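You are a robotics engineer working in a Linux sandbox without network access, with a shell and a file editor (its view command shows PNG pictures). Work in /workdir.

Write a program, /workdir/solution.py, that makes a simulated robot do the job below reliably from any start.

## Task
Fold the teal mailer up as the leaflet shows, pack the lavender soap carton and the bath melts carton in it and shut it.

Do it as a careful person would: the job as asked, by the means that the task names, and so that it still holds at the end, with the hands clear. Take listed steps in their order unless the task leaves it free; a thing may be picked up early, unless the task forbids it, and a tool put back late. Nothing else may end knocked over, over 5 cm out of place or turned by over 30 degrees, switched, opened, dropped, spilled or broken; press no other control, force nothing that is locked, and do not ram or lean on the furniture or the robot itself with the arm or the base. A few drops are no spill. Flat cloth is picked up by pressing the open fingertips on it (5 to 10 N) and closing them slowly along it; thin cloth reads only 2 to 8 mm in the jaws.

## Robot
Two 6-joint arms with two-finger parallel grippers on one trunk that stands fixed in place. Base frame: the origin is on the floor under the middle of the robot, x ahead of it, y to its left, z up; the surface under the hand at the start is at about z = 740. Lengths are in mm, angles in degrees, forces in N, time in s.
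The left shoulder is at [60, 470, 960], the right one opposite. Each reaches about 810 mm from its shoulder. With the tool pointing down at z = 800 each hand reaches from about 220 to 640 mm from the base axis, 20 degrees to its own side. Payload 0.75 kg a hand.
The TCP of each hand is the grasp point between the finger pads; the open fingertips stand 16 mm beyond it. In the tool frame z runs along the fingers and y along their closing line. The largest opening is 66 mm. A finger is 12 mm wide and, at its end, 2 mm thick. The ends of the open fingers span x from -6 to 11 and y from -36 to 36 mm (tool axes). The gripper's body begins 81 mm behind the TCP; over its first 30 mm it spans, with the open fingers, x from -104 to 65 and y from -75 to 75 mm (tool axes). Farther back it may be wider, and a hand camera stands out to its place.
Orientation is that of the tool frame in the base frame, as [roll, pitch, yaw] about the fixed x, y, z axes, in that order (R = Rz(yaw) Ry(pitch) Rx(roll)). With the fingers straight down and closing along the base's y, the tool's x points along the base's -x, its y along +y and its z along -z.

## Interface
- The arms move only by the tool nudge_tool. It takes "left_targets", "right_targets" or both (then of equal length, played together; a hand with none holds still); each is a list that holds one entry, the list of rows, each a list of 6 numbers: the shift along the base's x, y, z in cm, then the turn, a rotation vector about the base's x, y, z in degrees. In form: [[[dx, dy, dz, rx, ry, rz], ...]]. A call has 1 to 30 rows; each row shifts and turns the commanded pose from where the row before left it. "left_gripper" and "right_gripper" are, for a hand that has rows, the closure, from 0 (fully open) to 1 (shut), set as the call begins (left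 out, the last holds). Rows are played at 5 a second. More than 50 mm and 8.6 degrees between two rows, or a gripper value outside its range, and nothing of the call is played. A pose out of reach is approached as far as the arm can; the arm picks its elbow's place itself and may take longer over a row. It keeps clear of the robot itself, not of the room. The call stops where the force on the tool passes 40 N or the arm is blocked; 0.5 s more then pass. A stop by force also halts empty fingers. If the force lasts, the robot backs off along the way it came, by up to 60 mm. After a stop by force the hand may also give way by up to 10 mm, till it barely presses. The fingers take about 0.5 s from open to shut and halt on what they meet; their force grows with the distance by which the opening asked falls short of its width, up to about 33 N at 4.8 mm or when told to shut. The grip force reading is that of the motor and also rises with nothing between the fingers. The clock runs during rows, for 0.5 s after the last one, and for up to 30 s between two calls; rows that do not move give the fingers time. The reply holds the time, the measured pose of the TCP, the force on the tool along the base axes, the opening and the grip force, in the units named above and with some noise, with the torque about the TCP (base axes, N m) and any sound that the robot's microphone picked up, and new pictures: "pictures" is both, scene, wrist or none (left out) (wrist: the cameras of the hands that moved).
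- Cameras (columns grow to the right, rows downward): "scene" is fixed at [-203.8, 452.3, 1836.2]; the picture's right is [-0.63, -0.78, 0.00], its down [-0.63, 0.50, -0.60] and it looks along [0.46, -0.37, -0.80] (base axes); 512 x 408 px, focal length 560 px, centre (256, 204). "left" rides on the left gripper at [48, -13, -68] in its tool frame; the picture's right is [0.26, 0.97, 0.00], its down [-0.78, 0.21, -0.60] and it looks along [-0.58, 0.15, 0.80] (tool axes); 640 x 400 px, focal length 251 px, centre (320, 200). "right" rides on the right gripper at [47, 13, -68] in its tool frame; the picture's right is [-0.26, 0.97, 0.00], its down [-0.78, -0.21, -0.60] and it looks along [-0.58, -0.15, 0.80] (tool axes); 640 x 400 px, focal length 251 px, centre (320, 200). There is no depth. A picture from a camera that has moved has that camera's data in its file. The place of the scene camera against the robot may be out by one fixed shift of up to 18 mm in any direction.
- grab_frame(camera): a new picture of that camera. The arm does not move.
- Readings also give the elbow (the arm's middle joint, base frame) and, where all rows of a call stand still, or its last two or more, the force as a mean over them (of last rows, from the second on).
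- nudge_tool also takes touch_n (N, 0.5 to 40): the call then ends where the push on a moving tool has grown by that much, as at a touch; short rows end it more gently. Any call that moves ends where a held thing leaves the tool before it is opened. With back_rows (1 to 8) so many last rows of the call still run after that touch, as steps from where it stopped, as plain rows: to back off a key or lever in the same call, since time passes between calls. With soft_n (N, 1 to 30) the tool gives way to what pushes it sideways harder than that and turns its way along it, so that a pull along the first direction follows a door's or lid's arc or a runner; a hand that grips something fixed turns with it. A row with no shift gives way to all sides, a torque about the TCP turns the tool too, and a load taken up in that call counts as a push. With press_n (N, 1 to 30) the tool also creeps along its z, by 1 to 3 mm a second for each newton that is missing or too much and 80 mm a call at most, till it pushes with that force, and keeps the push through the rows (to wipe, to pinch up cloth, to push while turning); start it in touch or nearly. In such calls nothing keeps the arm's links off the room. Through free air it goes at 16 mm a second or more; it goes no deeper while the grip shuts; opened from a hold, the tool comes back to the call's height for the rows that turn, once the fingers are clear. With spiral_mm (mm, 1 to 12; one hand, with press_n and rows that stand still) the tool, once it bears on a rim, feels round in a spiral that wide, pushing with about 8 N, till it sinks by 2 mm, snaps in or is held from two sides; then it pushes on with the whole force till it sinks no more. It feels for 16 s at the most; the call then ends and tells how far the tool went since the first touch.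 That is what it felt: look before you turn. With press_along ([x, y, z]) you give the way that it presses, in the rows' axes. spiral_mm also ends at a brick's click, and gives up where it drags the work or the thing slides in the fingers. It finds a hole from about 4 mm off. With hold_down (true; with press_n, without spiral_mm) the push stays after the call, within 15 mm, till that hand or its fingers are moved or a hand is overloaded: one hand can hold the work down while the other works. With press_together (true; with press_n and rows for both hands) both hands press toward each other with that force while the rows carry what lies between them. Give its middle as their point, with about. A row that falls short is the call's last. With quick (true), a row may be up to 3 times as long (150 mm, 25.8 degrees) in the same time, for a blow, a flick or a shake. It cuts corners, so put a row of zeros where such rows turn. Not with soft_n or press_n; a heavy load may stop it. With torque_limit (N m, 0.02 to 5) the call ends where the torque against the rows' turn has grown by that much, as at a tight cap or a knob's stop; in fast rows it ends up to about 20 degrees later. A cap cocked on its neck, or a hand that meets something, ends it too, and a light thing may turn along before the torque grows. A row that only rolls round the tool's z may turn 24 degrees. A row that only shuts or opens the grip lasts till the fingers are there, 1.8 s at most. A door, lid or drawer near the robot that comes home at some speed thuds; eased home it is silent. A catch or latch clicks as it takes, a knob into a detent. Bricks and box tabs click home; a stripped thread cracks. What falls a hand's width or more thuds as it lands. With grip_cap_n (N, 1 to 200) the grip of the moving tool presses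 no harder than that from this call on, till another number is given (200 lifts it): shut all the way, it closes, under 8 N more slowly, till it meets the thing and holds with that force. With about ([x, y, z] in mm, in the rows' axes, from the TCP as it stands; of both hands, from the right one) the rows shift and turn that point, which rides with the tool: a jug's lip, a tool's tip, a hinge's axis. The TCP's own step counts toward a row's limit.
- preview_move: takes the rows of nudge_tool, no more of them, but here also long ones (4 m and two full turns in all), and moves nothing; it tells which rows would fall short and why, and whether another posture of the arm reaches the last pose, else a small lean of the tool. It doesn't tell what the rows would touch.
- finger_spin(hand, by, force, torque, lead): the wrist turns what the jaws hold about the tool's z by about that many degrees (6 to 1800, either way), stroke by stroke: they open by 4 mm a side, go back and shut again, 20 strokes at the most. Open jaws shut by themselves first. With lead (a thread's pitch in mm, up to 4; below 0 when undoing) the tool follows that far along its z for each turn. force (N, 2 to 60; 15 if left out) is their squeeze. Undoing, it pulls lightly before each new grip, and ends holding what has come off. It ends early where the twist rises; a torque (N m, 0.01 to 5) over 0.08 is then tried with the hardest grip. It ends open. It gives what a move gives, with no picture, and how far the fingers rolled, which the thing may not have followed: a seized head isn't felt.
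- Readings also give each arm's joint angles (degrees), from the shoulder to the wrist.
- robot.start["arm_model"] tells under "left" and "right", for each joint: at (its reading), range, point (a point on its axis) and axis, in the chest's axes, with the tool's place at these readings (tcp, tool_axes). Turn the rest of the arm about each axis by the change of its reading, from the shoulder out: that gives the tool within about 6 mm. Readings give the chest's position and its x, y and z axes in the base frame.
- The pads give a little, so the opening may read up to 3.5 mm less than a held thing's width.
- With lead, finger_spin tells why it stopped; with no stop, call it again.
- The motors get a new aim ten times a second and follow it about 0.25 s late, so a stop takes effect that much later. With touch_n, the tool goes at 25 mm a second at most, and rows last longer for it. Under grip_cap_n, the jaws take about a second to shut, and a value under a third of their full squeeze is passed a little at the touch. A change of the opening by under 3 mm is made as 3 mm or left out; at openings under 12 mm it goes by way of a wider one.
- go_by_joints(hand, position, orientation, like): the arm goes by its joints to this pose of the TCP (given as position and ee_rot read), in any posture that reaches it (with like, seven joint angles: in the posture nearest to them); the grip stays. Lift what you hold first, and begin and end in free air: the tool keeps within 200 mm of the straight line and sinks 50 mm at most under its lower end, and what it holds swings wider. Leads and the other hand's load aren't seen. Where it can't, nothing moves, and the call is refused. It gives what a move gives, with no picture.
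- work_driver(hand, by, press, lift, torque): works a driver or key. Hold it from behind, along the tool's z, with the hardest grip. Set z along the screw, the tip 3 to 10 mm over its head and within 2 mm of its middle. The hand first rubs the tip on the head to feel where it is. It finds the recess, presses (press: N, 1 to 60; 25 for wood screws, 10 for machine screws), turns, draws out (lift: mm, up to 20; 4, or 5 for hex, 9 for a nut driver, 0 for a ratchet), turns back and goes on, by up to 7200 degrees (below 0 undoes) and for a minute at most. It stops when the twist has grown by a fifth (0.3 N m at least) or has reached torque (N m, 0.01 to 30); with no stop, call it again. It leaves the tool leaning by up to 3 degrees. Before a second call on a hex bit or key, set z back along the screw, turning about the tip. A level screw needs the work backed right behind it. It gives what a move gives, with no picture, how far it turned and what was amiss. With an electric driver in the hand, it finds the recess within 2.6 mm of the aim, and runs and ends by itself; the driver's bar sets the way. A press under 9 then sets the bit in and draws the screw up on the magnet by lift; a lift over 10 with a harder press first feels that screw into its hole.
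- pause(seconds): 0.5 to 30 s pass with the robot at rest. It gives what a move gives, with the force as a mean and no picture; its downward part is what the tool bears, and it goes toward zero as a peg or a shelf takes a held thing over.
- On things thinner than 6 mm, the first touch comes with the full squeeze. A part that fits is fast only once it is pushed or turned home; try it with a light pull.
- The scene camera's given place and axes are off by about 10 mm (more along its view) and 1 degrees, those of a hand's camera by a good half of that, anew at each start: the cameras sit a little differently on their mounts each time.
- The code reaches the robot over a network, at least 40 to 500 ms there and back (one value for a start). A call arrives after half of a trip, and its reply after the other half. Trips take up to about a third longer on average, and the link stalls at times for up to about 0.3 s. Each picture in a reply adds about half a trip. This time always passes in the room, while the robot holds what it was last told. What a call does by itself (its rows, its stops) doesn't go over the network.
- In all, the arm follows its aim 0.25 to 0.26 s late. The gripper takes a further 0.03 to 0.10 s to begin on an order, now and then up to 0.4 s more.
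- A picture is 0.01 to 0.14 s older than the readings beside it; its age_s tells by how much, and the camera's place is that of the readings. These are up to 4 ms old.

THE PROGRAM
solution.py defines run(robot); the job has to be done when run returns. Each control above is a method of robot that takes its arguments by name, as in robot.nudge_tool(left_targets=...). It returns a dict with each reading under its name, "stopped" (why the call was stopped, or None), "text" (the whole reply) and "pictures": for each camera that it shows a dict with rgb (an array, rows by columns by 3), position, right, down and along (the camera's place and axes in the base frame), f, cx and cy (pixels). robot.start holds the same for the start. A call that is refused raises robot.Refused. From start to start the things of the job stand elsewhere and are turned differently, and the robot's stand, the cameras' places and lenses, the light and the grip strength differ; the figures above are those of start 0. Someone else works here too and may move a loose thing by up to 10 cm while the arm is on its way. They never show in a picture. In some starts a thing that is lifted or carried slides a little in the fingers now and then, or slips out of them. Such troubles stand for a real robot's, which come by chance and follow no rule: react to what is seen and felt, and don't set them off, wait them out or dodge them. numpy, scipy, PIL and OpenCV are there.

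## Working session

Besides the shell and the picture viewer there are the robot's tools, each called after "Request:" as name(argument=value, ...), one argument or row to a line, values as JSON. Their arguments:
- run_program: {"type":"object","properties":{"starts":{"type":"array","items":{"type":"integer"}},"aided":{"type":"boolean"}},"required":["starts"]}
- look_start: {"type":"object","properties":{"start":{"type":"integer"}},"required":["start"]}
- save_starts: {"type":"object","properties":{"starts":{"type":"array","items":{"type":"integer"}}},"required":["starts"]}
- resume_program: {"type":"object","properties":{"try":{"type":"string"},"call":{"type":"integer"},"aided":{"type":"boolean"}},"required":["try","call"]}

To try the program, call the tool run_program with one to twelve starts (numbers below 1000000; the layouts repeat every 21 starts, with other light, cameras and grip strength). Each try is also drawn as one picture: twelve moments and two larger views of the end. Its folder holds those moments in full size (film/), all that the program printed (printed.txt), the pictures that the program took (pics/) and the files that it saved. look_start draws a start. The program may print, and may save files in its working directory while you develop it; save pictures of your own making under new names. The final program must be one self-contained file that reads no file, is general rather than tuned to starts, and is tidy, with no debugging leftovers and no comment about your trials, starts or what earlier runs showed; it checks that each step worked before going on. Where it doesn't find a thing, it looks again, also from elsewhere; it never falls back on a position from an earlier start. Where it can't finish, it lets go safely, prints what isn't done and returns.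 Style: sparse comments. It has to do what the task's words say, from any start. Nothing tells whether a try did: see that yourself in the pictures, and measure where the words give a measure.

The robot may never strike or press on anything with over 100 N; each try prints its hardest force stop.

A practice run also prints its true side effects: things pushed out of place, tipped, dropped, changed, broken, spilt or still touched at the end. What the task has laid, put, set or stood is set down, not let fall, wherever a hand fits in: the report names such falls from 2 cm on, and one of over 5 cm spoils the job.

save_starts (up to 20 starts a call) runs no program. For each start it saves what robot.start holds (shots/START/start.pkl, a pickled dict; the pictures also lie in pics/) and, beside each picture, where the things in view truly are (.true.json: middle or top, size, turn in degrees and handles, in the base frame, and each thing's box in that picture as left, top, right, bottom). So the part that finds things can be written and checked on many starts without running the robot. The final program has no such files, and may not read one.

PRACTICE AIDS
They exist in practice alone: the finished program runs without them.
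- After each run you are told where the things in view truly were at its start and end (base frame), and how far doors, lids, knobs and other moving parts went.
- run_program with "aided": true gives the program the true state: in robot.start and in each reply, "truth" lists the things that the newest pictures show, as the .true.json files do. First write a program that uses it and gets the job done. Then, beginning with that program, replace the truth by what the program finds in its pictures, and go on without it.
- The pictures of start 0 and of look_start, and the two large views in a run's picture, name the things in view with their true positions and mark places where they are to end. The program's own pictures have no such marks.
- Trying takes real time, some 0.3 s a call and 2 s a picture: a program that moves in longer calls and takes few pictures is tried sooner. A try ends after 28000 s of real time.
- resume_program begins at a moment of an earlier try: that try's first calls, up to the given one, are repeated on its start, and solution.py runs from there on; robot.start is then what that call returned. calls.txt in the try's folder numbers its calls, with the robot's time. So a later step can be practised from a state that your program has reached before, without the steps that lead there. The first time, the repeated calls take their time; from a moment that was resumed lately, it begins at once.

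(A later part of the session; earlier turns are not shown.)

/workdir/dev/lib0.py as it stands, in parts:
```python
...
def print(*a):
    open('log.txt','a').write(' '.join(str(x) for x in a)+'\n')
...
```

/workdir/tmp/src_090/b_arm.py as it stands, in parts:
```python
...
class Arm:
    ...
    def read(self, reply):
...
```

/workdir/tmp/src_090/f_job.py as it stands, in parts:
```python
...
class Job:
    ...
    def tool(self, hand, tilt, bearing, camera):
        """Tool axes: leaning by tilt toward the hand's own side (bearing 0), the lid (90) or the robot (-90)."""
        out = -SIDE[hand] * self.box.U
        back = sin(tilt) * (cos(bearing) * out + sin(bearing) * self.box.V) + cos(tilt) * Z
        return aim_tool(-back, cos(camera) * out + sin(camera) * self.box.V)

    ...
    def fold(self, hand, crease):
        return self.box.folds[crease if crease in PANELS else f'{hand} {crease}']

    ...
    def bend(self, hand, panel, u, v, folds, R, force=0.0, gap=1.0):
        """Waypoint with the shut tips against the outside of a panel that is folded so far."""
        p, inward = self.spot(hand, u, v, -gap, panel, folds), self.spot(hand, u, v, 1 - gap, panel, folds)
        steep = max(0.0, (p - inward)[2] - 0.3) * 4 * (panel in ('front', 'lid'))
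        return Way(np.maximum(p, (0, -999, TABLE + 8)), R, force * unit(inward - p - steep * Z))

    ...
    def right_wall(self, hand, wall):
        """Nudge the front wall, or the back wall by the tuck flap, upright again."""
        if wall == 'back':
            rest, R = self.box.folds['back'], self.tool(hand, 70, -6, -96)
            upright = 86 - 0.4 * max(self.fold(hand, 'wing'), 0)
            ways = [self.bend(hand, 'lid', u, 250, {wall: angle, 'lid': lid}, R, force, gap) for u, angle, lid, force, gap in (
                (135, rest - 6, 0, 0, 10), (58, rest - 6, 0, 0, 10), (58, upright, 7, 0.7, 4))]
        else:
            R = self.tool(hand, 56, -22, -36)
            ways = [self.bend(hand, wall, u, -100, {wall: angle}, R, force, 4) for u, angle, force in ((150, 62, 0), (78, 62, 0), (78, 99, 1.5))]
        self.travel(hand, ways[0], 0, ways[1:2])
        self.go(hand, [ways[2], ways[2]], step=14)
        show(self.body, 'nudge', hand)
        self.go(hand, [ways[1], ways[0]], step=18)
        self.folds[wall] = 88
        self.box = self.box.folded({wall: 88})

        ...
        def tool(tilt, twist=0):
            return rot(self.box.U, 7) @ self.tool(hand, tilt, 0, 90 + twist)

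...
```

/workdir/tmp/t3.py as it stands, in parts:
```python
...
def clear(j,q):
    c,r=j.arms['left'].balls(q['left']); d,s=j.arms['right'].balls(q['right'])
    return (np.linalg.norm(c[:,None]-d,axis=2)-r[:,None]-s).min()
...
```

Request:
resume_program(
  try="090_start102",
  call=568,
  aided=true,
)

```text
start 102: the program ran to its end; ended at 1172 s after 3 calls; force stops 0; side effects: gift box is still touched; gift box right side is still touched; gift box right inner is still touched; picture: runs/096_start102/film.png
truly, at the start (base frame, mm): teal mailer middle [372.0, -116.0, 741.0], turned -57.0 degrees; lavender soap carton middle [537.0, 125.0, 749.0], turned -45.0 degrees; teal mailer inside top [375.0, -114.0, 743.0], turned -57.0 degrees; bath melts carton middle [421.0, -406.0, 749.0], turned -148.0 degrees; teal mailer left back ear middle [382.0, 27.0, 741.0], turned to 0.0 degrees (shut 90.0, open 0.0); teal mailer left wall top middle [285.0, 18.0, 741.0], turned to 0.0 degrees (shut 90.0, open 0.0); teal mailer left inner wall middle [266.0, 47.0, 741.0], turned to 0.0 degrees (shut 90.0, open 0.0); teal mailer left outer wall middle [304.0, -11.0, 741.0], turned to -0.0 degrees (shut 90.0, open 0.0); teal mailer left lid wing middle [461.0, 67.0, 741.0], turned to 0.0 degrees (shut 90.0, open 0.0); teal mailer back wall middle [446.0, -68.0, 741.0], turned to -0.0 degrees (shut 90.0, open 0.0); teal mailer right inner wall middle [477.0, -279.0, 741.0], turned to 0.0 degrees (shut 90.0, open 0.0); teal mailer right front ear middle [361.0, -260.0, 741.0], turned to -0.0 degrees (shut 90.0, open 0.0); teal mailer left front ear middle [236.0, -67.0, 741.0], turned to -0.0 degrees (shut 90.0, open 0.0); teal mailer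 right wall top middle [459.0, -250.0, 741.0], turned to 0.0 degrees (shut 90.0, open 0.0); teal mailer lid middle [518.0, -21.0, 741.0], turned to -0.0 degrees (shut 90.0, open 0.0); teal mailer right outer wall middle [440.0, -221.0, 741.0], turned to -0.0 degrees (shut 90.0, open 0.0)
truly, at the end (base frame, mm): teal mailer middle [409.0, 7.0, 741.0], turned -85.0 degrees; lavender soap carton middle [350.0, 409.0, 749.0], turned -50.0 degrees; teal mailer inside top [413.0, 7.0, 743.0], turned -85.0 degrees; bath melts carton middle [349.0, -413.0, 749.0], turned -130.0 degrees; teal mailer right front ear middle [383.0, -86.0, 774.0], turned to 89.8 degrees (shut 90.0, open 0.0); teal mailer right outer wall middle [417.0, -86.0, 773.0], turned to 90.3 degrees (shut 90.0, open 0.0); teal mailer right inner wall middle [417.0, -80.0, 776.0], turned to 115.3 degrees (shut 90.0, open 0.0); teal mailer right wall top middle [417.0, -83.0, 806.0], turned to 64.6 degrees (shut 90.0, open 0.0); teal mailer left front ear middle [367.0, 96.0, 774.0], turned to 82.6 degrees (shut 90.0, open 0.0); teal mailer right back ear middle [449.0, -80.0, 772.0], turned to 89.8 degrees (shut 90.0, open 0.0); teal mailer front wall middle [350.0, 1.0, 773.0], turned to 85.5 degrees (shut 90.0, open 0.0); teal mailer left back ear middle [433.0, 102.0, 772.0], turned to 83.1 degrees (shut 90.0, open 0.0); teal mailer left outer wall middle [398.0, 131.0, 742.0], turned to 0.2 degrees (shut 90.0, open 0.0); teal mailer back wall middle [466.0, 12.0, 773.0], turned to 88.2 degrees (shut 90.0, open 0.0); teal mailer right lid wing middle [474.0, -93.0, 860.0], turned to 8.3 degrees (shut 90.0, open 0.0); teal mailer lid middle [468.0, 12.0, 859.0], turned to 0.7 degrees (shut 90.0,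 open 0.0)
truly, parts that move: teal mailer left back ear turns from 90 (shut) to 0 (open) degrees: 0 at the start, 0 to 83.1 on the way, 83.1 at the end; teal mailer left wall top turns from 90 (shut) to 0 (open) degrees: 0 at the start, 0 to 0 on the way, 0 at the end; teal mailer left inner wall turns from 90 (shut) to 0 (open) degrees: 0 at the start, 0 to 0 on the way, 0 at the end; teal mailer left outer wall turns from 90 (shut) to 0 (open) degrees: -0 at the start, -0 to 0.3 on the way, 0.2 at the end; teal mailer left lid wing turns from 90 (shut) to 0 (open) degrees: 0 at the start, 0 to 0 on the way, 0 at the end; teal mailer back wall turns from 90 (shut) to 0 (open) degrees: -0 at the start, -0 to 88.8 on the way, 88.2 at the end; teal mailer right inner wall turns from 90 (shut) to 0 (open) degrees: 0 at the start, 0 to 120.7 on the way, 115.3 at the end; teal mailer right front ear turns from 90 (shut) to 0 (open) degrees: -0 at the start, -0 to 90.1 on the way, 89.8 at the end
left_position: [393.2, 51.2, 758.8] / left_force: [-0.3, 1.9, 19.4] / right_position: [396.8, -87.4, 774.1] / right_ee_rot: [178.4, -6.7, 3.5] / right_force: [-4.1, -5.6, 28.4] / right_gripper_width: 8.9
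[409.0, 7.0, 741.0] -85.0 0 {'right front ear': 89.8, 'right outer wall': 90.3, 'right inner wall': 115.7, 'right wall top': 64.1, 'left front ear': 82.6, 'right back ear': 89.8, 'front wall': 85.5, 'left back ear': 83.1, 'left outer wall': 0.2, 'back wall': 88.2, 'right lid wing': 8.3, 'lid': 0.7}
```

```bash
cd /workdir && python3 - <<'E'
import json,glob,os
fs=sorted(glob.glob('runs/090_start102/pics/*'))
print(len(fs), fs[:8])
print(open([f for f in fs if f.endswith('.json')][-1]).read()[:600])
E
grep -h -E 'nudge r|nudge l|RLW|LLW' runs/089_start*/log.txt runs/088_start*/log.txt | grep -v -E 'round|squeeze|half|shut|down|press|turned|pinched|== fold in|== shut' | cut -c1-150 | head -70
```

```text
288 ['runs/090_start102/pics/000_left.json', 'runs/090_start102/pics/000_left.png', 'runs/090_start102/pics/000_right.json', 'runs/090_start102/pics/000_right.png', 'runs/090_start102/pics/000_scene.json', 'runs/090_start102/pics/000_scene.png', 'runs/090_start102/pics/005_left.json', 'runs/090_start102/pics/005_left.png']
{"position": [-67.3, 453.6, 1801.1], "right": [-0.8005, -0.5993, 0.0], "down": [-0.4815, 0.6431, -0.5954], "along": [0.3569, -0.4767, -0.8034], "f": 560.5, "cx": 256.0, "cy": 204.0, "age_s": 0.018}
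#195 321s pried 33 slip 0.7 floor 0.7 r:e1,1,-2 F7,-3,0 | 316,-25 -115.0  BW=23 L=14 RLW=4 
#467 894s nudge r:e-5,0,-4 F-6,-5,0 | 408,3 -89.0  FW=92 
#498 959s nudge r:e-2,2,-4 F4,2,-2 | 407,3 -89.0  BW=92 RBE=88 
#193 327s pried 33 slip 0.8 floor 1.3 r:e0,1,-1 F7,-2,0 | 311,-31 -110.0  BW=24 L=13 RLW=6 
#475 915s nudge r:e-2,0,-1 F-6,-3,0 | 410,-3 -87.0  FW=92 
#507 984s nudge r:e0,2,-2 F3,3,-1 | 411,-2 -86.0  BW=91 RBE=86 
#120 207s pried 33 slip 1.0 floor 1.3 r:e-1,-1,-3 F7,-3,0 | 317,-29 -117.0  BW=23 L=14 RLW=8 
#408 790s nudge r:e-4,0,-4 F-5,-3,-2 | 410,-1 -88.0  FW=92 
#440 857s nudge r:e1,0,0 F6,2,-2 | 410,0 -87.0  BW=91 L=2 
#124 196s pried 33 slip 0.8 floor 0.8 r:e-1,0,-1 F7,-2,0 | 322,-35 -115.0  BW=23 L=14 RLW=7 
#419 762s nudge r:e-2,0,0 F-5,-1,-3 | 411,0 -87.0  FW=92 
#454 826s nudge r:e-3,2,-4 F4,2,-1 | 412,1 -87.0  BW=92 RBE=88 
#110 187s pried 33 slip 0.6 floor 0.5 r:e1,1,-2 F7,-2,1 | 315,-24 -115.0  BW=23 L=14 RLW=4 
#393 762s nudge r:e-5,-1,-4 F-5,-2,0 | 404,0 -89.0  FW=92 
#424 825s nudge r:e0,-1,-2 F4,2,-3 | 404,0 -88.0  BW=91 
#131 216s pried 33 slip 0.8 floor 1.0 r:e-1,1,1 F7,-2,1 | 315,-39 -113.0  BW=25 L=13 RLW=6 
#424 811s nudge r:e-5,-4,-6 F-5,-3,0 | 406,-7 -88.0  FW=92 
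#469 909s nudge r:e-2,2,-1 F4,2,-1 | 406,-6 -87.0  BW=91 RBE=87 
#415 890s nudge r:e0,1,1 F-5,-3,-1 | 413,2 -87.0  FW=92 
#450 964s nudge r:e-2,2,-1 F4,2,-1 | 413,2 -86.0  BW=92 
#147 232s pried 33 slip 0.2 floor -0.1 r:e0,0,-1 F6,-2,0 | 315,-23 -115.0  BW=24 L=13 RLW=7 
#415 785s nudge r:e-5,-3,-5 F-4,-3,-2 | 408,-3 -90.0  FW=92 
#447 850s nudge r:e-2,2,-4 F4,1,-2 | 408,-2 -89.0  BW=92 
#118 236s pried 33 slip 0.6 floor 1.1 r:e0,0,-2 F6,-3,1 | 314,-29 -110.0  BW=23 L=14 RLW=6 
#413 895s nudge r:e-5,-2,-4 F-6,-5,2 | 408,-1 -88.0  FW=92 
#446 967s nudge r:e-3,3,-3 F4,3,-1 | 408,1 -88.0  BW=91 RBE=87 
#127 230s pried 33 slip 4.6 floor 0.8 r:e-4,1,-3 F6,-1,0 | 324,-38 -114.0  BW=24 L=13 RLW=7 
#416 856s nudge r:e-3,3,-3 F-5,-3,0 | 412,-3 -87.0  FW=92 
#449 927s nudge r:e-3,1,-3 F5,3,-1 | 412,-2 -86.0  BW=91 RBE=87 
#138 234s pried 33 slip 0.4 floor -0.4 r:e0,-2,-2 F8,-1,1 | 315,-28 -109.0  BW=23 L=14 RLW=6 
#424 812s nudge r:e-4,2,0 F-4,-3,0 | 412,-3 -88.0  FW=92 
#459 878s nudge r:e-1,3,-3 F4,2,-3 | 412,-3 -88.0  BW=91 
#139 232s pried 33 slip 1.2 floor 0.6 r:e0,0,-2 F6,-2,0 | 308,-27 -115.0  BW=23 L=13 RLW=5 
#422 790s nudge r:e-5,-1,-3 F-7,-4,2 | 400,-3 -89.0  FW=92 
#455 856s nudge r:e-2,-1,-2 F5,2,-2 | 401,-3 -88.0  BW=90 L=2 RBE=85 ROW=40 
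#413 878s nudge r:e-6,-3,-5 F-3,-2,-3 | 403,-1 -89.0  FW=92 
#446 949s nudge r:e-4,2,-2 F5,1,-2 | 403,-1 -89.0  BW=92 RBE=87 
#117 201s pried 33 slip 1.0 floor 0.9 r:e-2,-2,-2 F7,-1,0 | 316,-25 -113.0  BW=23 L=14 RLW=6 
#380 740s nudge r:e-4,-1,-4 F-6,-5,2 | 402,0 -88.0  FW=92 
#412 805s nudge r:e0,1,-5 F5,2,-2 | 403,1 -87.0  BW=89 RBE=85 ROW=41 
#114 209s pried 33 slip 0.4 floor 1.3 r:e1,1,-1 F7,-2,0 | 315,-23 -115.0  BW=24 L=14 RLW=5 
#399 814s nudge r:e-2,-1,-2 F-4,-2,-1 | 408,1 -86.0  FW=92 
#450 905s nudge r:e-2,-2,-3 F-5,-3,1 | 410,6 -84.0  FW=92 RFE=88 ROW=48 
#474 947s nudge r:e-1,-2,-2 F-7,-6,2 | 412,12 -81.0  RFE=88 ROW=48 
#158 263s pried 33 slip 0.3 floor 0.5 r:e0,1,0 F7,-2,0 | 320,-26 -116.0  BW=24 L=14 RLW=4 
#430 820s nudge r:e-2,0,1 F-6,-4,0 | 409,-2 -89.0  FW=92 
#463 888s nudge r:e-4,1,-4 F5,2,-1 | 410,-1 -88.0  BW=91 
#142 236s pried 33 slip 0.6 floor 0.0 r:e1,0,-2 F7,-2,1 | 313,-29 -114.0  BW=23 L=14 RLW=6 
#434 796s nudge r:e-4,-5,-4 F-6,-3,0 | 404,-4 -88.0  FW=92 
#468 861s nudge r:e0,-2,-1 F5,2,0 | 405,-3 -87.0  BW=90 RBE=86 
#119 224s pried 33 slip 0.6 floor 0.3 r:e-1,-1,0 F7,-2,1 | 312,-35 -114.0  BW=24 L=14 RLW=7 
#403 842s nudge r:e-6,-2,-7 F-5,-2,-1 | 405,-7 -89.0  FW=92 
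#452 945s nudge r:e-3,4,2 F3,1,-2 | 406,-6 -89.0  BW=91 L=2 RBE=87 
#149 280s pried 33 slip 0.4 floor 0.6 r:e0,1,0 F6,-2,0 | 318,-25 -115.0  BW=24 L=13 RLW=7 
#431 916s nudge r:e-3,-3,-2 F-7,-6,1 | 412,-2 -88.0  FW=92 
#463 988s nudge r:e-2,1,-3 F5,2,0 | 412,-1 -87.0  BW=91 RBE=87 
```

Request:
resume_program(
  try="090_start102",
  call=452,
  aided=true,
)

```text
start 102: the program ran to its end; ended at 955 s after 3 calls; force stops 0; side effects: gift box is still touched; picture: runs/097_start102/film.png
truly, at the start (base frame, mm): teal mailer middle [372.0, -116.0, 741.0], turned -57.0 degrees; lavender soap carton middle [537.0, 125.0, 749.0], turned -45.0 degrees; teal mailer inside top [375.0, -114.0, 743.0], turned -57.0 degrees; bath melts carton middle [421.0, -406.0, 749.0], turned -148.0 degrees; teal mailer left back ear middle [382.0, 27.0, 741.0], turned to 0.0 degrees (shut 90.0, open 0.0); teal mailer left wall top middle [285.0, 18.0, 741.0], turned to 0.0 degrees (shut 90.0, open 0.0); teal mailer left inner wall middle [266.0, 47.0, 741.0], turned to 0.0 degrees (shut 90.0, open 0.0); teal mailer left outer wall middle [304.0, -11.0, 741.0], turned to -0.0 degrees (shut 90.0, open 0.0); teal mailer left lid wing middle [461.0, 67.0, 741.0], turned to 0.0 degrees (shut 90.0, open 0.0); teal mailer back wall middle [446.0, -68.0, 741.0], turned to -0.0 degrees (shut 90.0, open 0.0); teal mailer right inner wall middle [477.0, -279.0, 741.0], turned to 0.0 degrees (shut 90.0, open 0.0); teal mailer right front ear middle [361.0, -260.0, 741.0], turned to -0.0 degrees (shut 90.0, open 0.0); teal mailer left front ear middle [236.0, -67.0, 741.0], turned to -0.0 degrees (shut 90.0, open 0.0); teal mailer right wall top middle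 [459.0, -250.0, 741.0], turned to 0.0 degrees (shut 90.0, open 0.0); teal mailer lid middle [518.0, -21.0, 741.0], turned to -0.0 degrees (shut 90.0, open 0.0); teal mailer right outer wall middle [440.0, -221.0, 741.0], turned to -0.0 degrees (shut 90.0, open 0.0)
truly, at the end (base frame, mm): teal mailer middle [403.0, 1.0, 741.0], turned -88.0 degrees; lavender soap carton middle [350.0, 409.0, 749.0], turned -50.0 degrees; teal mailer inside top [407.0, 1.0, 743.0], turned -88.0 degrees; bath melts carton middle [349.0, -413.0, 749.0], turned -130.0 degrees; teal mailer left front ear middle [369.0, 93.0, 771.0], turned to 82.7 degrees (shut 90.0, open 0.0); teal mailer front wall middle [347.0, -1.0, 773.0], turned to 91.3 degrees (shut 90.0, open 0.0); teal mailer left back ear middle [441.0, 95.0, 777.0], turned to 83.2 degrees (shut 90.0, open 0.0); teal mailer left outer wall middle [399.0, 126.0, 742.0], turned to 0.0 degrees (shut 90.0, open 0.0); teal mailer back wall middle [468.0, 3.0, 772.0], turned to 73.8 degrees (shut 90.0, open 0.0); teal mailer right front ear middle [375.0, -93.0, 771.0], turned to 83.1 degrees (shut 90.0, open 0.0); teal mailer left inner wall middle [396.0, 195.0, 742.0], turned to 0.1 degrees (shut 90.0, open 0.0); teal mailer lid middle [493.0, 4.0, 854.0], turned to -1.2 degrees (shut 90.0, open 0.0); teal mailer left lid wing middle [490.0, 109.0, 855.0], turned to 0.0 degrees (shut 90.0, open 0.0); teal mailer right back ear middle [447.0, -91.0, 777.0], turned to 82.4 degrees (shut 90.0, open 0.0); teal mailer right outer wall middle [407.0, -124.0, 742.0], turned to 0.6 degrees (shut 90.0, open 0.0); teal mailer right lid wing middle [497.0, -101.0, 855.0], turned to -0.1 degrees (shut 90.0, open 0.0)
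truly, parts that move: teal mailer left back ear turns from 90 (shut) to 0 (open) degrees: 0 at the start, -51.6 to 142.1 on the way, 83.2 at the end; teal mailer left wall top turns from 90 (shut) to 0 (open) degrees: 0 at the start, -0.1 to 0.4 on the way, -0.1 at the end; teal mailer left inner wall turns from 90 (shut) to 0 (open) degrees: 0 at the start, 0 to 0.1 on the way, 0.1 at the end; teal mailer left outer wall turns from 90 (shut) to 0 (open) degrees: -0 at the start, -0 to 1.8 on the way, 0 at the end; teal mailer left lid wing turns from 90 (shut) to 0 (open) degrees: 0 at the start, 0 to 0 on the way, 0 at the end; teal mailer back wall turns from 90 (shut) to 0 (open) degrees: -0 at the start, -0 to 154.5 on the way, 73.8 at the end; teal mailer right inner wall turns from 90 (shut) to 0 (open) degrees: 0 at the start, 0 to 35.8 on the way, 16.8 at the end; teal mailer right front ear turns from 90 (shut) to 0 (open) degrees: -0 at the start, -46 to 141.5 on the way, 83.1 at the end

[403.0, 1.0, 741.0] -88.0 0 {'left front ear': 82.7, 'front wall': 91.3, 'left back ear': 83.2, 'left outer wall': 0.0, 'back wall': 73.8, 'left wall top': -0.1, 'right front ear': 83.1, 'left inner wall': 0.1, 'lid': -1.2, 'left lid wing': 0.0, 'right back ear': 82.4, 'right outer wall': 0.6, 'right lid wing': -0.1}
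```

```bash
cd /workdir && head -c 300 solution.py && ls runs | tail -4
```

```text
def run(robot):
    print(' / '.join(l for l in robot.start['text'].split('\n') if l.startswith(('right_position','right_ee','right_force','right_gripper_w','left_position','left_force','heard'))))
    T={}
    for c in ('right','left','scene'):
        T.update({x['name'].replace('teal mailer ','')094_start102
095_start102
096_start102
097_start102
```

Request:
resume_program(
  try="090_start102",
  call=462,
  aided=true,
)

```text
start 102: the program ran to its end; ended at 972 s after 3 calls; force stops 0; side effects: gift box is still touched; gift box right inner is still touched; picture: runs/098_start102/film.png
truly, at the start (base frame, mm): teal mailer middle [372.0, -116.0, 741.0], turned -57.0 degrees; lavender soap carton middle [537.0, 125.0, 749.0], turned -45.0 degrees; teal mailer inside top [375.0, -114.0, 743.0], turned -57.0 degrees; bath melts carton middle [421.0, -406.0, 749.0], turned -148.0 degrees; teal mailer left back ear middle [382.0, 27.0, 741.0], turned to 0.0 degrees (shut 90.0, open 0.0); teal mailer left wall top middle [285.0, 18.0, 741.0], turned to 0.0 degrees (shut 90.0, open 0.0); teal mailer left inner wall middle [266.0, 47.0, 741.0], turned to 0.0 degrees (shut 90.0, open 0.0); teal mailer left outer wall middle [304.0, -11.0, 741.0], turned to -0.0 degrees (shut 90.0, open 0.0); teal mailer left lid wing middle [461.0, 67.0, 741.0], turned to 0.0 degrees (shut 90.0, open 0.0); teal mailer back wall middle [446.0, -68.0, 741.0], turned to -0.0 degrees (shut 90.0, open 0.0); teal mailer right inner wall middle [477.0, -279.0, 741.0], turned to 0.0 degrees (shut 90.0, open 0.0); teal mailer right front ear middle [361.0, -260.0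, 741.0], turned to -0.0 degrees (shut 90.0, open 0.0); teal mailer left front ear middle [236.0, -67.0, 741.0], turned to -0.0 degrees (shut 90.0, open 0.0); teal mailer right wall top middle [459.0, -250.0, 741.0], turned to 0.0 degrees (shut 90.0, open 0.0); teal mailer lid middle [518.0, -21.0, 741.0], turned to -0.0 degrees (shut 90.0, open 0.0); teal mailer right outer wall middle [440.0, -221.0, 741.0], turned to -0.0 degrees (shut 90.0, open 0.0)
truly, at the end (base frame, mm): teal mailer middle [403.0, 1.0, 741.0], turned -88.0 degrees; lavender soap carton middle [350.0, 409.0, 749.0], turned -50.0 degrees; teal mailer inside top [407.0, 1.0, 743.0], turned -88.0 degrees; bath melts carton middle [349.0, -413.0, 749.0], turned -130.0 degrees; teal mailer right inner wall middle [406.0, -89.0, 840.0], turned to 21.1 degrees (shut 90.0, open 0.0); teal mailer left front ear middle [367.0, 93.0, 773.0], turned to 82.7 degrees (shut 90.0, open 0.0); teal mailer right wall top middle [407.0, -99.0, 808.0], turned to 4.5 degrees (shut 90.0, open 0.0); teal mailer front wall middle [345.0, -1.0, 773.0], turned to 87.3 degrees (shut 90.0, open 0.0); teal mailer left back ear middle [441.0, 95.0, 777.0], turned to 83.2 degrees (shut 90.0, open 0.0); teal mailer left outer wall middle [399.0, 126.0, 742.0], turned to 0.0 degrees (shut 90.0, open 0.0); teal mailer right front ear middle [373.0, -90.0, 773.0], turned to 88.8 degrees (shut 90.0, open 0.0); teal mailer right outer wall middle [406.0, -96.0, 773.0], turned to 83.6 degrees (shut 90.0, open 0.0); teal mailer back wall middle [468.0, 3.0, 772.0], turned to 73.8 degrees (shut 90.0, open 0.0); teal mailer right back ear middle [447.0, -88.0, 777.0], turned to 87.3 degrees (shut 90.0, open 0.0); teal mailer right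 lid wing middle [497.0, -101.0, 855.0], turned to -0.1 degrees (shut 90.0, open 0.0); teal mailer lid middle [493.0, 4.0, 854.0], turned to -1.2 degrees (shut 90.0, open 0.0)
truly, parts that move: teal mailer left back ear turns from 90 (shut) to 0 (open) degrees: 0 at the start, 0 to 83.2 on the way, 83.2 at the end; teal mailer left wall top turns from 90 (shut) to 0 (open) degrees: 0 at the start, 0 to 0 on the way, 0 at the end; teal mailer left inner wall turns from 90 (shut) to 0 (open) degrees: 0 at the start, 0 to 0.1 on the way, 0.1 at the end; teal mailer left outer wall turns from 90 (shut) to 0 (open) degrees: -0 at the start, -0 to -0 on the way, 0 at the end; teal mailer left lid wing turns from 90 (shut) to 0 (open) degrees: 0 at the start, 0 to 0 on the way, 0 at the end; teal mailer back wall turns from 90 (shut) to 0 (open) degrees: -0 at the start, -0 to 73.8 on the way, 73.8 at the end; teal mailer right inner wall turns from 90 (shut) to 0 (open) degrees: 0 at the start, 0 to 21.2 on the way, 21.1 at the end; teal mailer right front ear turns from 90 (shut) to 0 (open) degrees: -0 at the start, -0 to 88.8 on the way, 88.8 at the end
left_position: [388.8, 51.4, 759.0] / left_force: [0.9, -3.3, 15.8] / right_position: [389.6, -79.6, 859.5] / right_ee_rot: [138.6, 15.8, -177.3] / right_force: [-2.2, -3.9, 0.7] / right_gripper_width: 66.0
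[403.0, 1.0, 741.0] -88.0 0 {'right inner wall': 21.1, 'left front ear': 82.7, 'right wall top': 4.5, 'front wall': 87.3, 'left back ear': 83.2, 'left outer wall': 0.0, 'right front ear': 88.8, 'right outer wall': 83.5, 'back wall': 73.8, 'right back ear': 87.3, 'right lid wing': -0.1, 'lid': -1.2}
```

Request:
resume_program(
  try="090_start102",
  call=467,
  aided=true,
)

```text
start 102: the program ran to its end; ended at 980 s after 3 calls; force stops 0; side effects: gift box is still touched; picture: runs/099_start102/film.png
truly, at the start (base frame, mm): teal mailer middle [372.0, -116.0, 741.0], turned -57.0 degrees; lavender soap carton middle [537.0, 125.0, 749.0], turned -45.0 degrees; teal mailer inside top [375.0, -114.0, 743.0], turned -57.0 degrees; bath melts carton middle [421.0, -406.0, 749.0], turned -148.0 degrees; teal mailer left back ear middle [382.0, 27.0, 741.0], turned to 0.0 degrees (shut 90.0, open 0.0); teal mailer left wall top middle [285.0, 18.0, 741.0], turned to 0.0 degrees (shut 90.0, open 0.0); teal mailer left inner wall middle [266.0, 47.0, 741.0], turned to 0.0 degrees (shut 90.0, open 0.0); teal mailer left outer wall middle [304.0, -11.0, 741.0], turned to -0.0 degrees (shut 90.0, open 0.0); teal mailer left lid wing middle [461.0, 67.0, 741.0], turned to 0.0 degrees (shut 90.0, open 0.0); teal mailer back wall middle [446.0, -68.0, 741.0], turned to -0.0 degrees (shut 90.0, open 0.0); teal mailer right inner wall middle [477.0, -279.0, 741.0], turned to 0.0 degrees (shut 90.0, open 0.0); teal mailer right front ear middle [361.0, -260.0, 741.0], turned to -0.0 degrees (shut 90.0, open 0.0); teal mailer left front ear middle [236.0, -67.0, 741.0], turned to -0.0 degrees (shut 90.0, open 0.0); teal mailer right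 wall top middle [459.0, -250.0, 741.0], turned to 0.0 degrees (shut 90.0, open 0.0); teal mailer lid middle [518.0, -21.0, 741.0], turned to -0.0 degrees (shut 90.0, open 0.0); teal mailer right outer wall middle [440.0, -221.0, 741.0], turned to -0.0 degrees (shut 90.0, open 0.0)
truly, at the end (base frame, mm): teal mailer middle [403.0, 1.0, 741.0], turned -88.0 degrees; lavender soap carton middle [350.0, 409.0, 749.0], turned -50.0 degrees; teal mailer inside top [407.0, 1.0, 743.0], turned -88.0 degrees; bath melts carton middle [349.0, -413.0, 749.0], turned -130.0 degrees; teal mailer left front ear middle [367.0, 93.0, 773.0], turned to 82.7 degrees (shut 90.0, open 0.0); teal mailer front wall middle [345.0, -1.0, 773.0], turned to 87.3 degrees (shut 90.0, open 0.0); teal mailer left back ear middle [441.0, 95.0, 777.0], turned to 83.2 degrees (shut 90.0, open 0.0); teal mailer left outer wall middle [399.0, 126.0, 742.0], turned to 0.0 degrees (shut 90.0, open 0.0); teal mailer back wall middle [468.0, 3.0, 772.0], turned to 73.8 degrees (shut 90.0, open 0.0); teal mailer right front ear middle [373.0, -93.0, 773.0], turned to 83.2 degrees (shut 90.0, open 0.0); teal mailer left inner wall middle [396.0, 195.0, 742.0], turned to 0.1 degrees (shut 90.0, open 0.0); teal mailer lid middle [493.0, 4.0, 854.0], turned to -1.2 degrees (shut 90.0, open 0.0); teal mailer left lid wing middle [490.0, 109.0, 855.0], turned to 0.0 degrees (shut 90.0, open 0.0); teal mailer right back ear middle [447.0, -91.0, 777.0], turned to 82.5 degrees (shut 90.0, open 0.0); teal mailer right outer wall middle [407.0, -116.0, 763.0], turned to 42.1 degrees (shut 90.0, open 0.0); teal mailer right wall top middle [408.0, -141.0, 786.0], turned to 1.4 degrees (shut 90.0, open 0.0)
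truly, parts that move: teal mailer left back ear turns from 90 (shut) to 0 (open) degrees: 0 at the start, 0 to 83.2 on the way, 83.2 at the end; teal mailer left wall top turns from 90 (shut) to 0 (open) degrees: 0 at the start, 0 to 0 on the way, 0 at the end; teal mailer left inner wall turns from 90 (shut) to 0 (open) degrees: 0 at the start, 0 to 0.1 on the way, 0.1 at the end; teal mailer left outer wall turns from 90 (shut) to 0 (open) degrees: -0 at the start, -0 to -0 on the way, 0 at the end; teal mailer left lid wing turns from 90 (shut) to 0 (open) degrees: 0 at the start, 0 to 0 on the way, 0 at the end; teal mailer back wall turns from 90 (shut) to 0 (open) degrees: -0 at the start, -0 to 73.8 on the way, 73.8 at the end; teal mailer right inner wall turns from 90 (shut) to 0 (open) degrees: 0 at the start, 0 to 21.2 on the way, 17.3 at the end; teal mailer right front ear turns from 90 (shut) to 0 (open) degrees: -0 at the start, -0 to 88.7 on the way, 83.2 at the end

[403.0, 1.0, 741.0] -88.0 0 {'left front ear': 82.7, 'front wall': 87.3, 'left back ear': 83.2, 'left outer wall': 0.0, 'back wall': 73.8, 'right front ear': 83.2, 'left inner wall': 0.1, 'lid': -1.2, 'left lid wing': 0.0, 'right back ear': 82.5, 'right outer wall': 42.1, 'right wall top': 1.4}
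```

Request:
resume_program(
  try="090_start102",
  call=469,
  aided=true,
)

```text
start 102: the program ran to its end; ended at 989 s after 3 calls; force stops 0; side effects: gift box is still touched; gift box flap is still touched; picture: runs/100_start102/film.png
truly, at the start (base frame, mm): teal mailer middle [372.0, -116.0, 741.0], turned -57.0 degrees; lavender soap carton middle [537.0, 125.0, 749.0], turned -45.0 degrees; teal mailer inside top [375.0, -114.0, 743.0], turned -57.0 degrees; bath melts carton middle [421.0, -406.0, 749.0], turned -148.0 degrees; teal mailer left back ear middle [382.0, 27.0, 741.0], turned to 0.0 degrees (shut 90.0, open 0.0); teal mailer left wall top middle [285.0, 18.0, 741.0], turned to 0.0 degrees (shut 90.0, open 0.0); teal mailer left inner wall middle [266.0, 47.0, 741.0], turned to 0.0 degrees (shut 90.0, open 0.0); teal mailer left outer wall middle [304.0, -11.0, 741.0], turned to -0.0 degrees (shut 90.0, open 0.0); teal mailer left lid wing middle [461.0, 67.0, 741.0], turned to 0.0 degrees (shut 90.0, open 0.0); teal mailer back wall middle [446.0, -68.0, 741.0], turned to -0.0 degrees (shut 90.0, open 0.0); teal mailer right inner wall middle [477.0, -279.0, 741.0], turned to 0.0 degrees (shut 90.0, open 0.0); teal mailer right front ear middle [361.0, -260.0, 741.0], turned to -0.0 degrees (shut 90.0, open 0.0); teal mailer left front ear middle [236.0, -67.0, 741.0], turned to -0.0 degrees (shut 90.0, open 0.0); teal mailer right wall top middle [459.0, -250.0, 741.0], turned to 0.0 degrees (shut 90.0, open 0.0); teal mailer lid middle [518.0, -21.0, 741.0], turned to -0.0 degrees (shut 90.0, open 0.0); teal mailer right outer wall middle [440.0, -221.0, 741.0], turned to -0.0 degrees (shut 90.0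, open 0.0)
truly, at the end (base frame, mm): teal mailer middle [403.0, 1.0, 741.0], turned -88.0 degrees; lavender soap carton middle [350.0, 409.0, 749.0], turned -50.0 degrees; teal mailer inside top [407.0, 1.0, 743.0], turned -88.0 degrees; bath melts carton middle [349.0, -413.0, 749.0], turned -130.0 degrees; teal mailer left front ear middle [367.0, 93.0, 773.0], turned to 82.7 degrees (shut 90.0, open 0.0); teal mailer left back ear middle [430.0, 95.0, 771.0], turned to 83.2 degrees (shut 90.0, open 0.0); teal mailer front wall middle [345.0, -1.0, 773.0], turned to 87.3 degrees (shut 90.0, open 0.0); teal mailer tuck flap middle [447.0, 3.0, 942.0], turned to 0.7 degrees (shut 90.0, open 0.0); teal mailer left outer wall middle [399.0, 126.0, 742.0], turned to 0.0 degrees (shut 90.0, open 0.0); teal mailer back wall middle [458.0, 3.0, 773.0], turned to 92.4 degrees (shut 90.0, open 0.0); teal mailer right lid wing middle [457.0, -102.0, 860.0], turned to -0.1 degrees (shut 90.0, open 0.0); teal mailer lid middle [453.0, 3.0, 859.0], turned to 1.5 degrees (shut 90.0, open 0.0); teal mailer left wall top middle [397.0, 161.0, 742.0], turned to -0.1 degrees (shut 90.0, open 0.0); teal mailer left lid wing middle [449.0, 108.0, 860.0], turned to 0.0 degrees (shut 90.0, open 0.0); teal mailer right front ear middle [373.0, -93.0, 773.0], turned to 83.2 degrees (shut 90.0, open 0.0); teal mailer left inner wall middle [396.0, 195.0, 742.0], turned to 0.1 degrees (shut 90.0, open 0.0)
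truly, parts that move: teal mailer left back ear turns from 90 (shut) to 0 (open) degrees: 0 at the start, 0 to 83.2 on the way, 83.2 at the end; teal mailer left wall top turns from 90 (shut) to 0 (open) degrees: 0 at the start, -0.1 to 0 on the way, -0.1 at the end; teal mailer left inner wall turns from 90 (shut) to 0 (open) degrees: 0 at the start, 0 to 0.1 on the way, 0.1 at the end; teal mailer left outer wall turns from 90 (shut) to 0 (open) degrees: -0 at the start, -0 to -0 on the way, 0 at the end; teal mailer left lid wing turns from 90 (shut) to 0 (open) degrees: 0 at the start, 0 to 0 on the way, 0 at the end; teal mailer back wall turns from 90 (shut) to 0 (open) degrees: -0 at the start, -0 to 92.4 on the way, 92.4 at the end; teal mailer right inner wall turns from 90 (shut) to 0 (open) degrees: 0 at the start, 0 to 0 on the way, 0 at the end; teal mailer right front ear turns from 90 (shut) to 0 (open) degrees: -0 at the start, -0 to 83.2 on the way, 83.2 at the end
left_position: [388.8, 51.4, 759.0] / left_force: [0.0, -2.6, 17.0] / right_position: [464.0, -70.0, 942.6] / right_ee_rot: [109.3, -0.7, 177.7] / right_force: [3.7, 1.9, -1.2] / right_gripper_width: 0.0
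[403.0, 1.0, 741.0] -88.0 0 {'left front ear': 82.7, 'left back ear': 83.2, 'front wall': 87.3, 'tuck flap': 0.7, 'left outer wall': 0.0, 'back wall': 92.4, 'right lid wing': -0.1, 'lid': 1.5, 'left wall top': -0.1, 'left lid wing': 0.0, 'right front ear': 83.2, 'left inner wall': 0.1}
```

Request:
resume_program(
  try="090_start102",
  call=471,
  aided=true,
)

```text
start 102: the program ran to its end; ended at 999 s after 3 calls; force stops 0; side effects: gift box is still touched; picture: runs/101_start102/film.png
truly, at the start (base frame, mm): teal mailer middle [372.0, -116.0, 741.0], turned -57.0 degrees; lavender soap carton middle [537.0, 125.0, 749.0], turned -45.0 degrees; teal mailer inside top [375.0, -114.0, 743.0], turned -57.0 degrees; bath melts carton middle [421.0, -406.0, 749.0], turned -148.0 degrees; teal mailer left back ear middle [382.0, 27.0, 741.0], turned to 0.0 degrees (shut 90.0, open 0.0); teal mailer left wall top middle [285.0, 18.0, 741.0], turned to 0.0 degrees (shut 90.0, open 0.0); teal mailer left inner wall middle [266.0, 47.0, 741.0], turned to 0.0 degrees (shut 90.0, open 0.0); teal mailer left outer wall middle [304.0, -11.0, 741.0], turned to -0.0 degrees (shut 90.0, open 0.0); teal mailer left lid wing middle [461.0, 67.0, 741.0], turned to 0.0 degrees (shut 90.0, open 0.0); teal mailer back wall middle [446.0, -68.0, 741.0], turned to -0.0 degrees (shut 90.0, open 0.0); teal mailer right inner wall middle [477.0, -279.0, 741.0], turned to 0.0 degrees (shut 90.0, open 0.0); teal mailer right front ear middle [361.0, -260.0, 741.0], turned to -0.0 degrees (shut 90.0, open 0.0); teal mailer left front ear middle [236.0, -67.0, 741.0], turned to -0.0 degrees (shut 90.0, open 0.0); teal mailer right wall top middle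 [459.0, -250.0, 741.0], turned to 0.0 degrees (shut 90.0, open 0.0); teal mailer lid middle [518.0, -21.0, 741.0], turned to -0.0 degrees (shut 90.0, open 0.0); teal mailer right outer wall middle [440.0, -221.0, 741.0], turned to -0.0 degrees (shut 90.0, open 0.0)
truly, at the end (base frame, mm): teal mailer middle [403.0, 1.0, 741.0], turned -88.0 degrees; lavender soap carton middle [350.0, 409.0, 749.0], turned -50.0 degrees; teal mailer inside top [407.0, 1.0, 743.0], turned -88.0 degrees; bath melts carton middle [349.0, -413.0, 749.0], turned -130.0 degrees; teal mailer left front ear middle [367.0, 93.0, 773.0], turned to 82.7 degrees (shut 90.0, open 0.0); teal mailer left back ear middle [430.0, 95.0, 771.0], turned to 83.2 degrees (shut 90.0, open 0.0); teal mailer front wall middle [345.0, -1.0, 773.0], turned to 87.3 degrees (shut 90.0, open 0.0); teal mailer left outer wall middle [399.0, 126.0, 742.0], turned to 0.0 degrees (shut 90.0, open 0.0); teal mailer back wall middle [458.0, 3.0, 773.0], turned to 92.4 degrees (shut 90.0, open 0.0); teal mailer lid middle [453.0, 3.0, 859.0], turned to 1.5 degrees (shut 90.0, open 0.0); teal mailer left lid wing middle [449.0, 108.0, 860.0], turned to 0.0 degrees (shut 90.0, open 0.0); teal mailer right inner wall middle [409.0, -161.0, 814.0], turned to 17.3 degrees (shut 90.0, open 0.0); teal mailer right front ear middle [373.0, -93.0, 773.0], turned to 83.1 degrees (shut 90.0, open 0.0); teal mailer right back ear middle [436.0, -89.0, 771.0], turned to 87.9 degrees (shut 90.0, open 0.0); teal mailer right wall top middle [408.0, -143.0, 785.0], turned to 1.4 degrees (shut 90.0, open 0.0); teal mailer right outer wall middle [407.0, -116.0, 762.0], turned to 40.5 degrees (shut 90.0, open 0.0)
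truly, parts that move: teal mailer left back ear turns from 90 (shut) to 0 (open) degrees: 0 at the start, 0 to 83.2 on the way, 83.2 at the end; teal mailer left wall top turns from 90 (shut) to 0 (open) degrees: 0 at the start, 0 to 0 on the way, 0 at the end; teal mailer left inner wall turns from 90 (shut) to 0 (open) degrees: 0 at the start, 0 to 0.1 on the way, 0.1 at the end; teal mailer left outer wall turns from 90 (shut) to 0 (open) degrees: -0 at the start, -0 to -0 on the way, 0 at the end; teal mailer left lid wing turns from 90 (shut) to 0 (open) degrees: 0 at the start, 0 to 0 on the way, 0 at the end; teal mailer back wall turns from 90 (shut) to 0 (open) degrees: -0 at the start, -0 to 92.4 on the way, 92.4 at the end; teal mailer right inner wall turns from 90 (shut) to 0 (open) degrees: 0 at the start, 0 to 17.3 on the way, 17.3 at the end; teal mailer right front ear turns from 90 (shut) to 0 (open) degrees: -0 at the start, -0 to 83.2 on the way, 83.1 at the end
left_position: [388.8, 51.4, 759.0] / left_force: [0.3, -1.9, 16.9] / right_position: [409.1, -280.5, 876.6] / right_ee_rot: [-162.1, 19.6, -49.3] / right_force: [2.7, 0.8, -0.5] / right_gripper_width: 43.7
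[403.0, 1.0, 741.0] -88.0 0 {'left front ear': 82.7, 'left back ear': 83.2, 'front wall': 87.3, 'left outer wall': 0.0, 'back wall': 92.4, 'lid': 1.5, 'left lid wing': 0.0, 'right inner wall': 17.3, 'right front ear': 83.1, 'right back ear': 87.9, 'right wall top': 1.4, 'right outer wall': 40.5}
```

```bash
cd /workdir && cp tmp/final_090.py solution.py; ls runs | tail -2; ls runs/100_start102/pics runs/101_start102/pics
```

```text
100_start102
101_start102
runs/100_start102/pics:
528_right.json
528_right.png
529_left.json
529_left.png
530_scene.json
530_scene.png

runs/101_start102/pics:
530_right.json
530_right.png
531_left.json
531_left.png
532_scene.json
532_scene.png
```

```bash
cd /workdir && python3 - <<'E'
p='src/f_job.py'; s=open(p).read()
old=s[s.index('        """Nudge the front wall, or the back wall by the tuck flap'):s.index("        else:\n            R = self.tool(hand, 56, -22, -36)")]
new='''        """Nudge the front wall upright, or the back wall by the tuck flap just so far that the wing stays clear."""
        if wall == 'back':
            rest, R = self.box.folds['back'], self.tool(hand, 70, -6, -96)
            upright = min(86, 89 - 0.4 * self.fold(hand, 'wing'))
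            ways = [self.bend(hand, 'lid', u, 250, {wall: angle, 'lid': 0}, R, force, gap) for u, angle, force, gap in (
                (135, rest - 6, 0, 10), (58, rest - 6, 0, 10), (58, upright, 0.7, 4))]
'''
s=s.replace(old,new); open(p,'w').write(s)
E
python3 dev/dry.py 12 fold_side; python3 dev/plan.py; cat dev/sum.sh
```

```text
9 fold_side right j6 168 j5 16 j2 54
10 fold_side left j6 169 j5 14 j2 45
11 fold_side right j6 164 j5 22 j2 54
12 fold_side left j6 168 j5 20 j2 46
cd /workdir; n=$1; shift; for d in runs/${n}_*; do echo "--- $d"; grep -E "${1:-==|TROUBLE|EXC|tight|ALL DONE|   !}" $d/log.txt | cut -c1-${2:-200} | tail -${3:-100}; done
```

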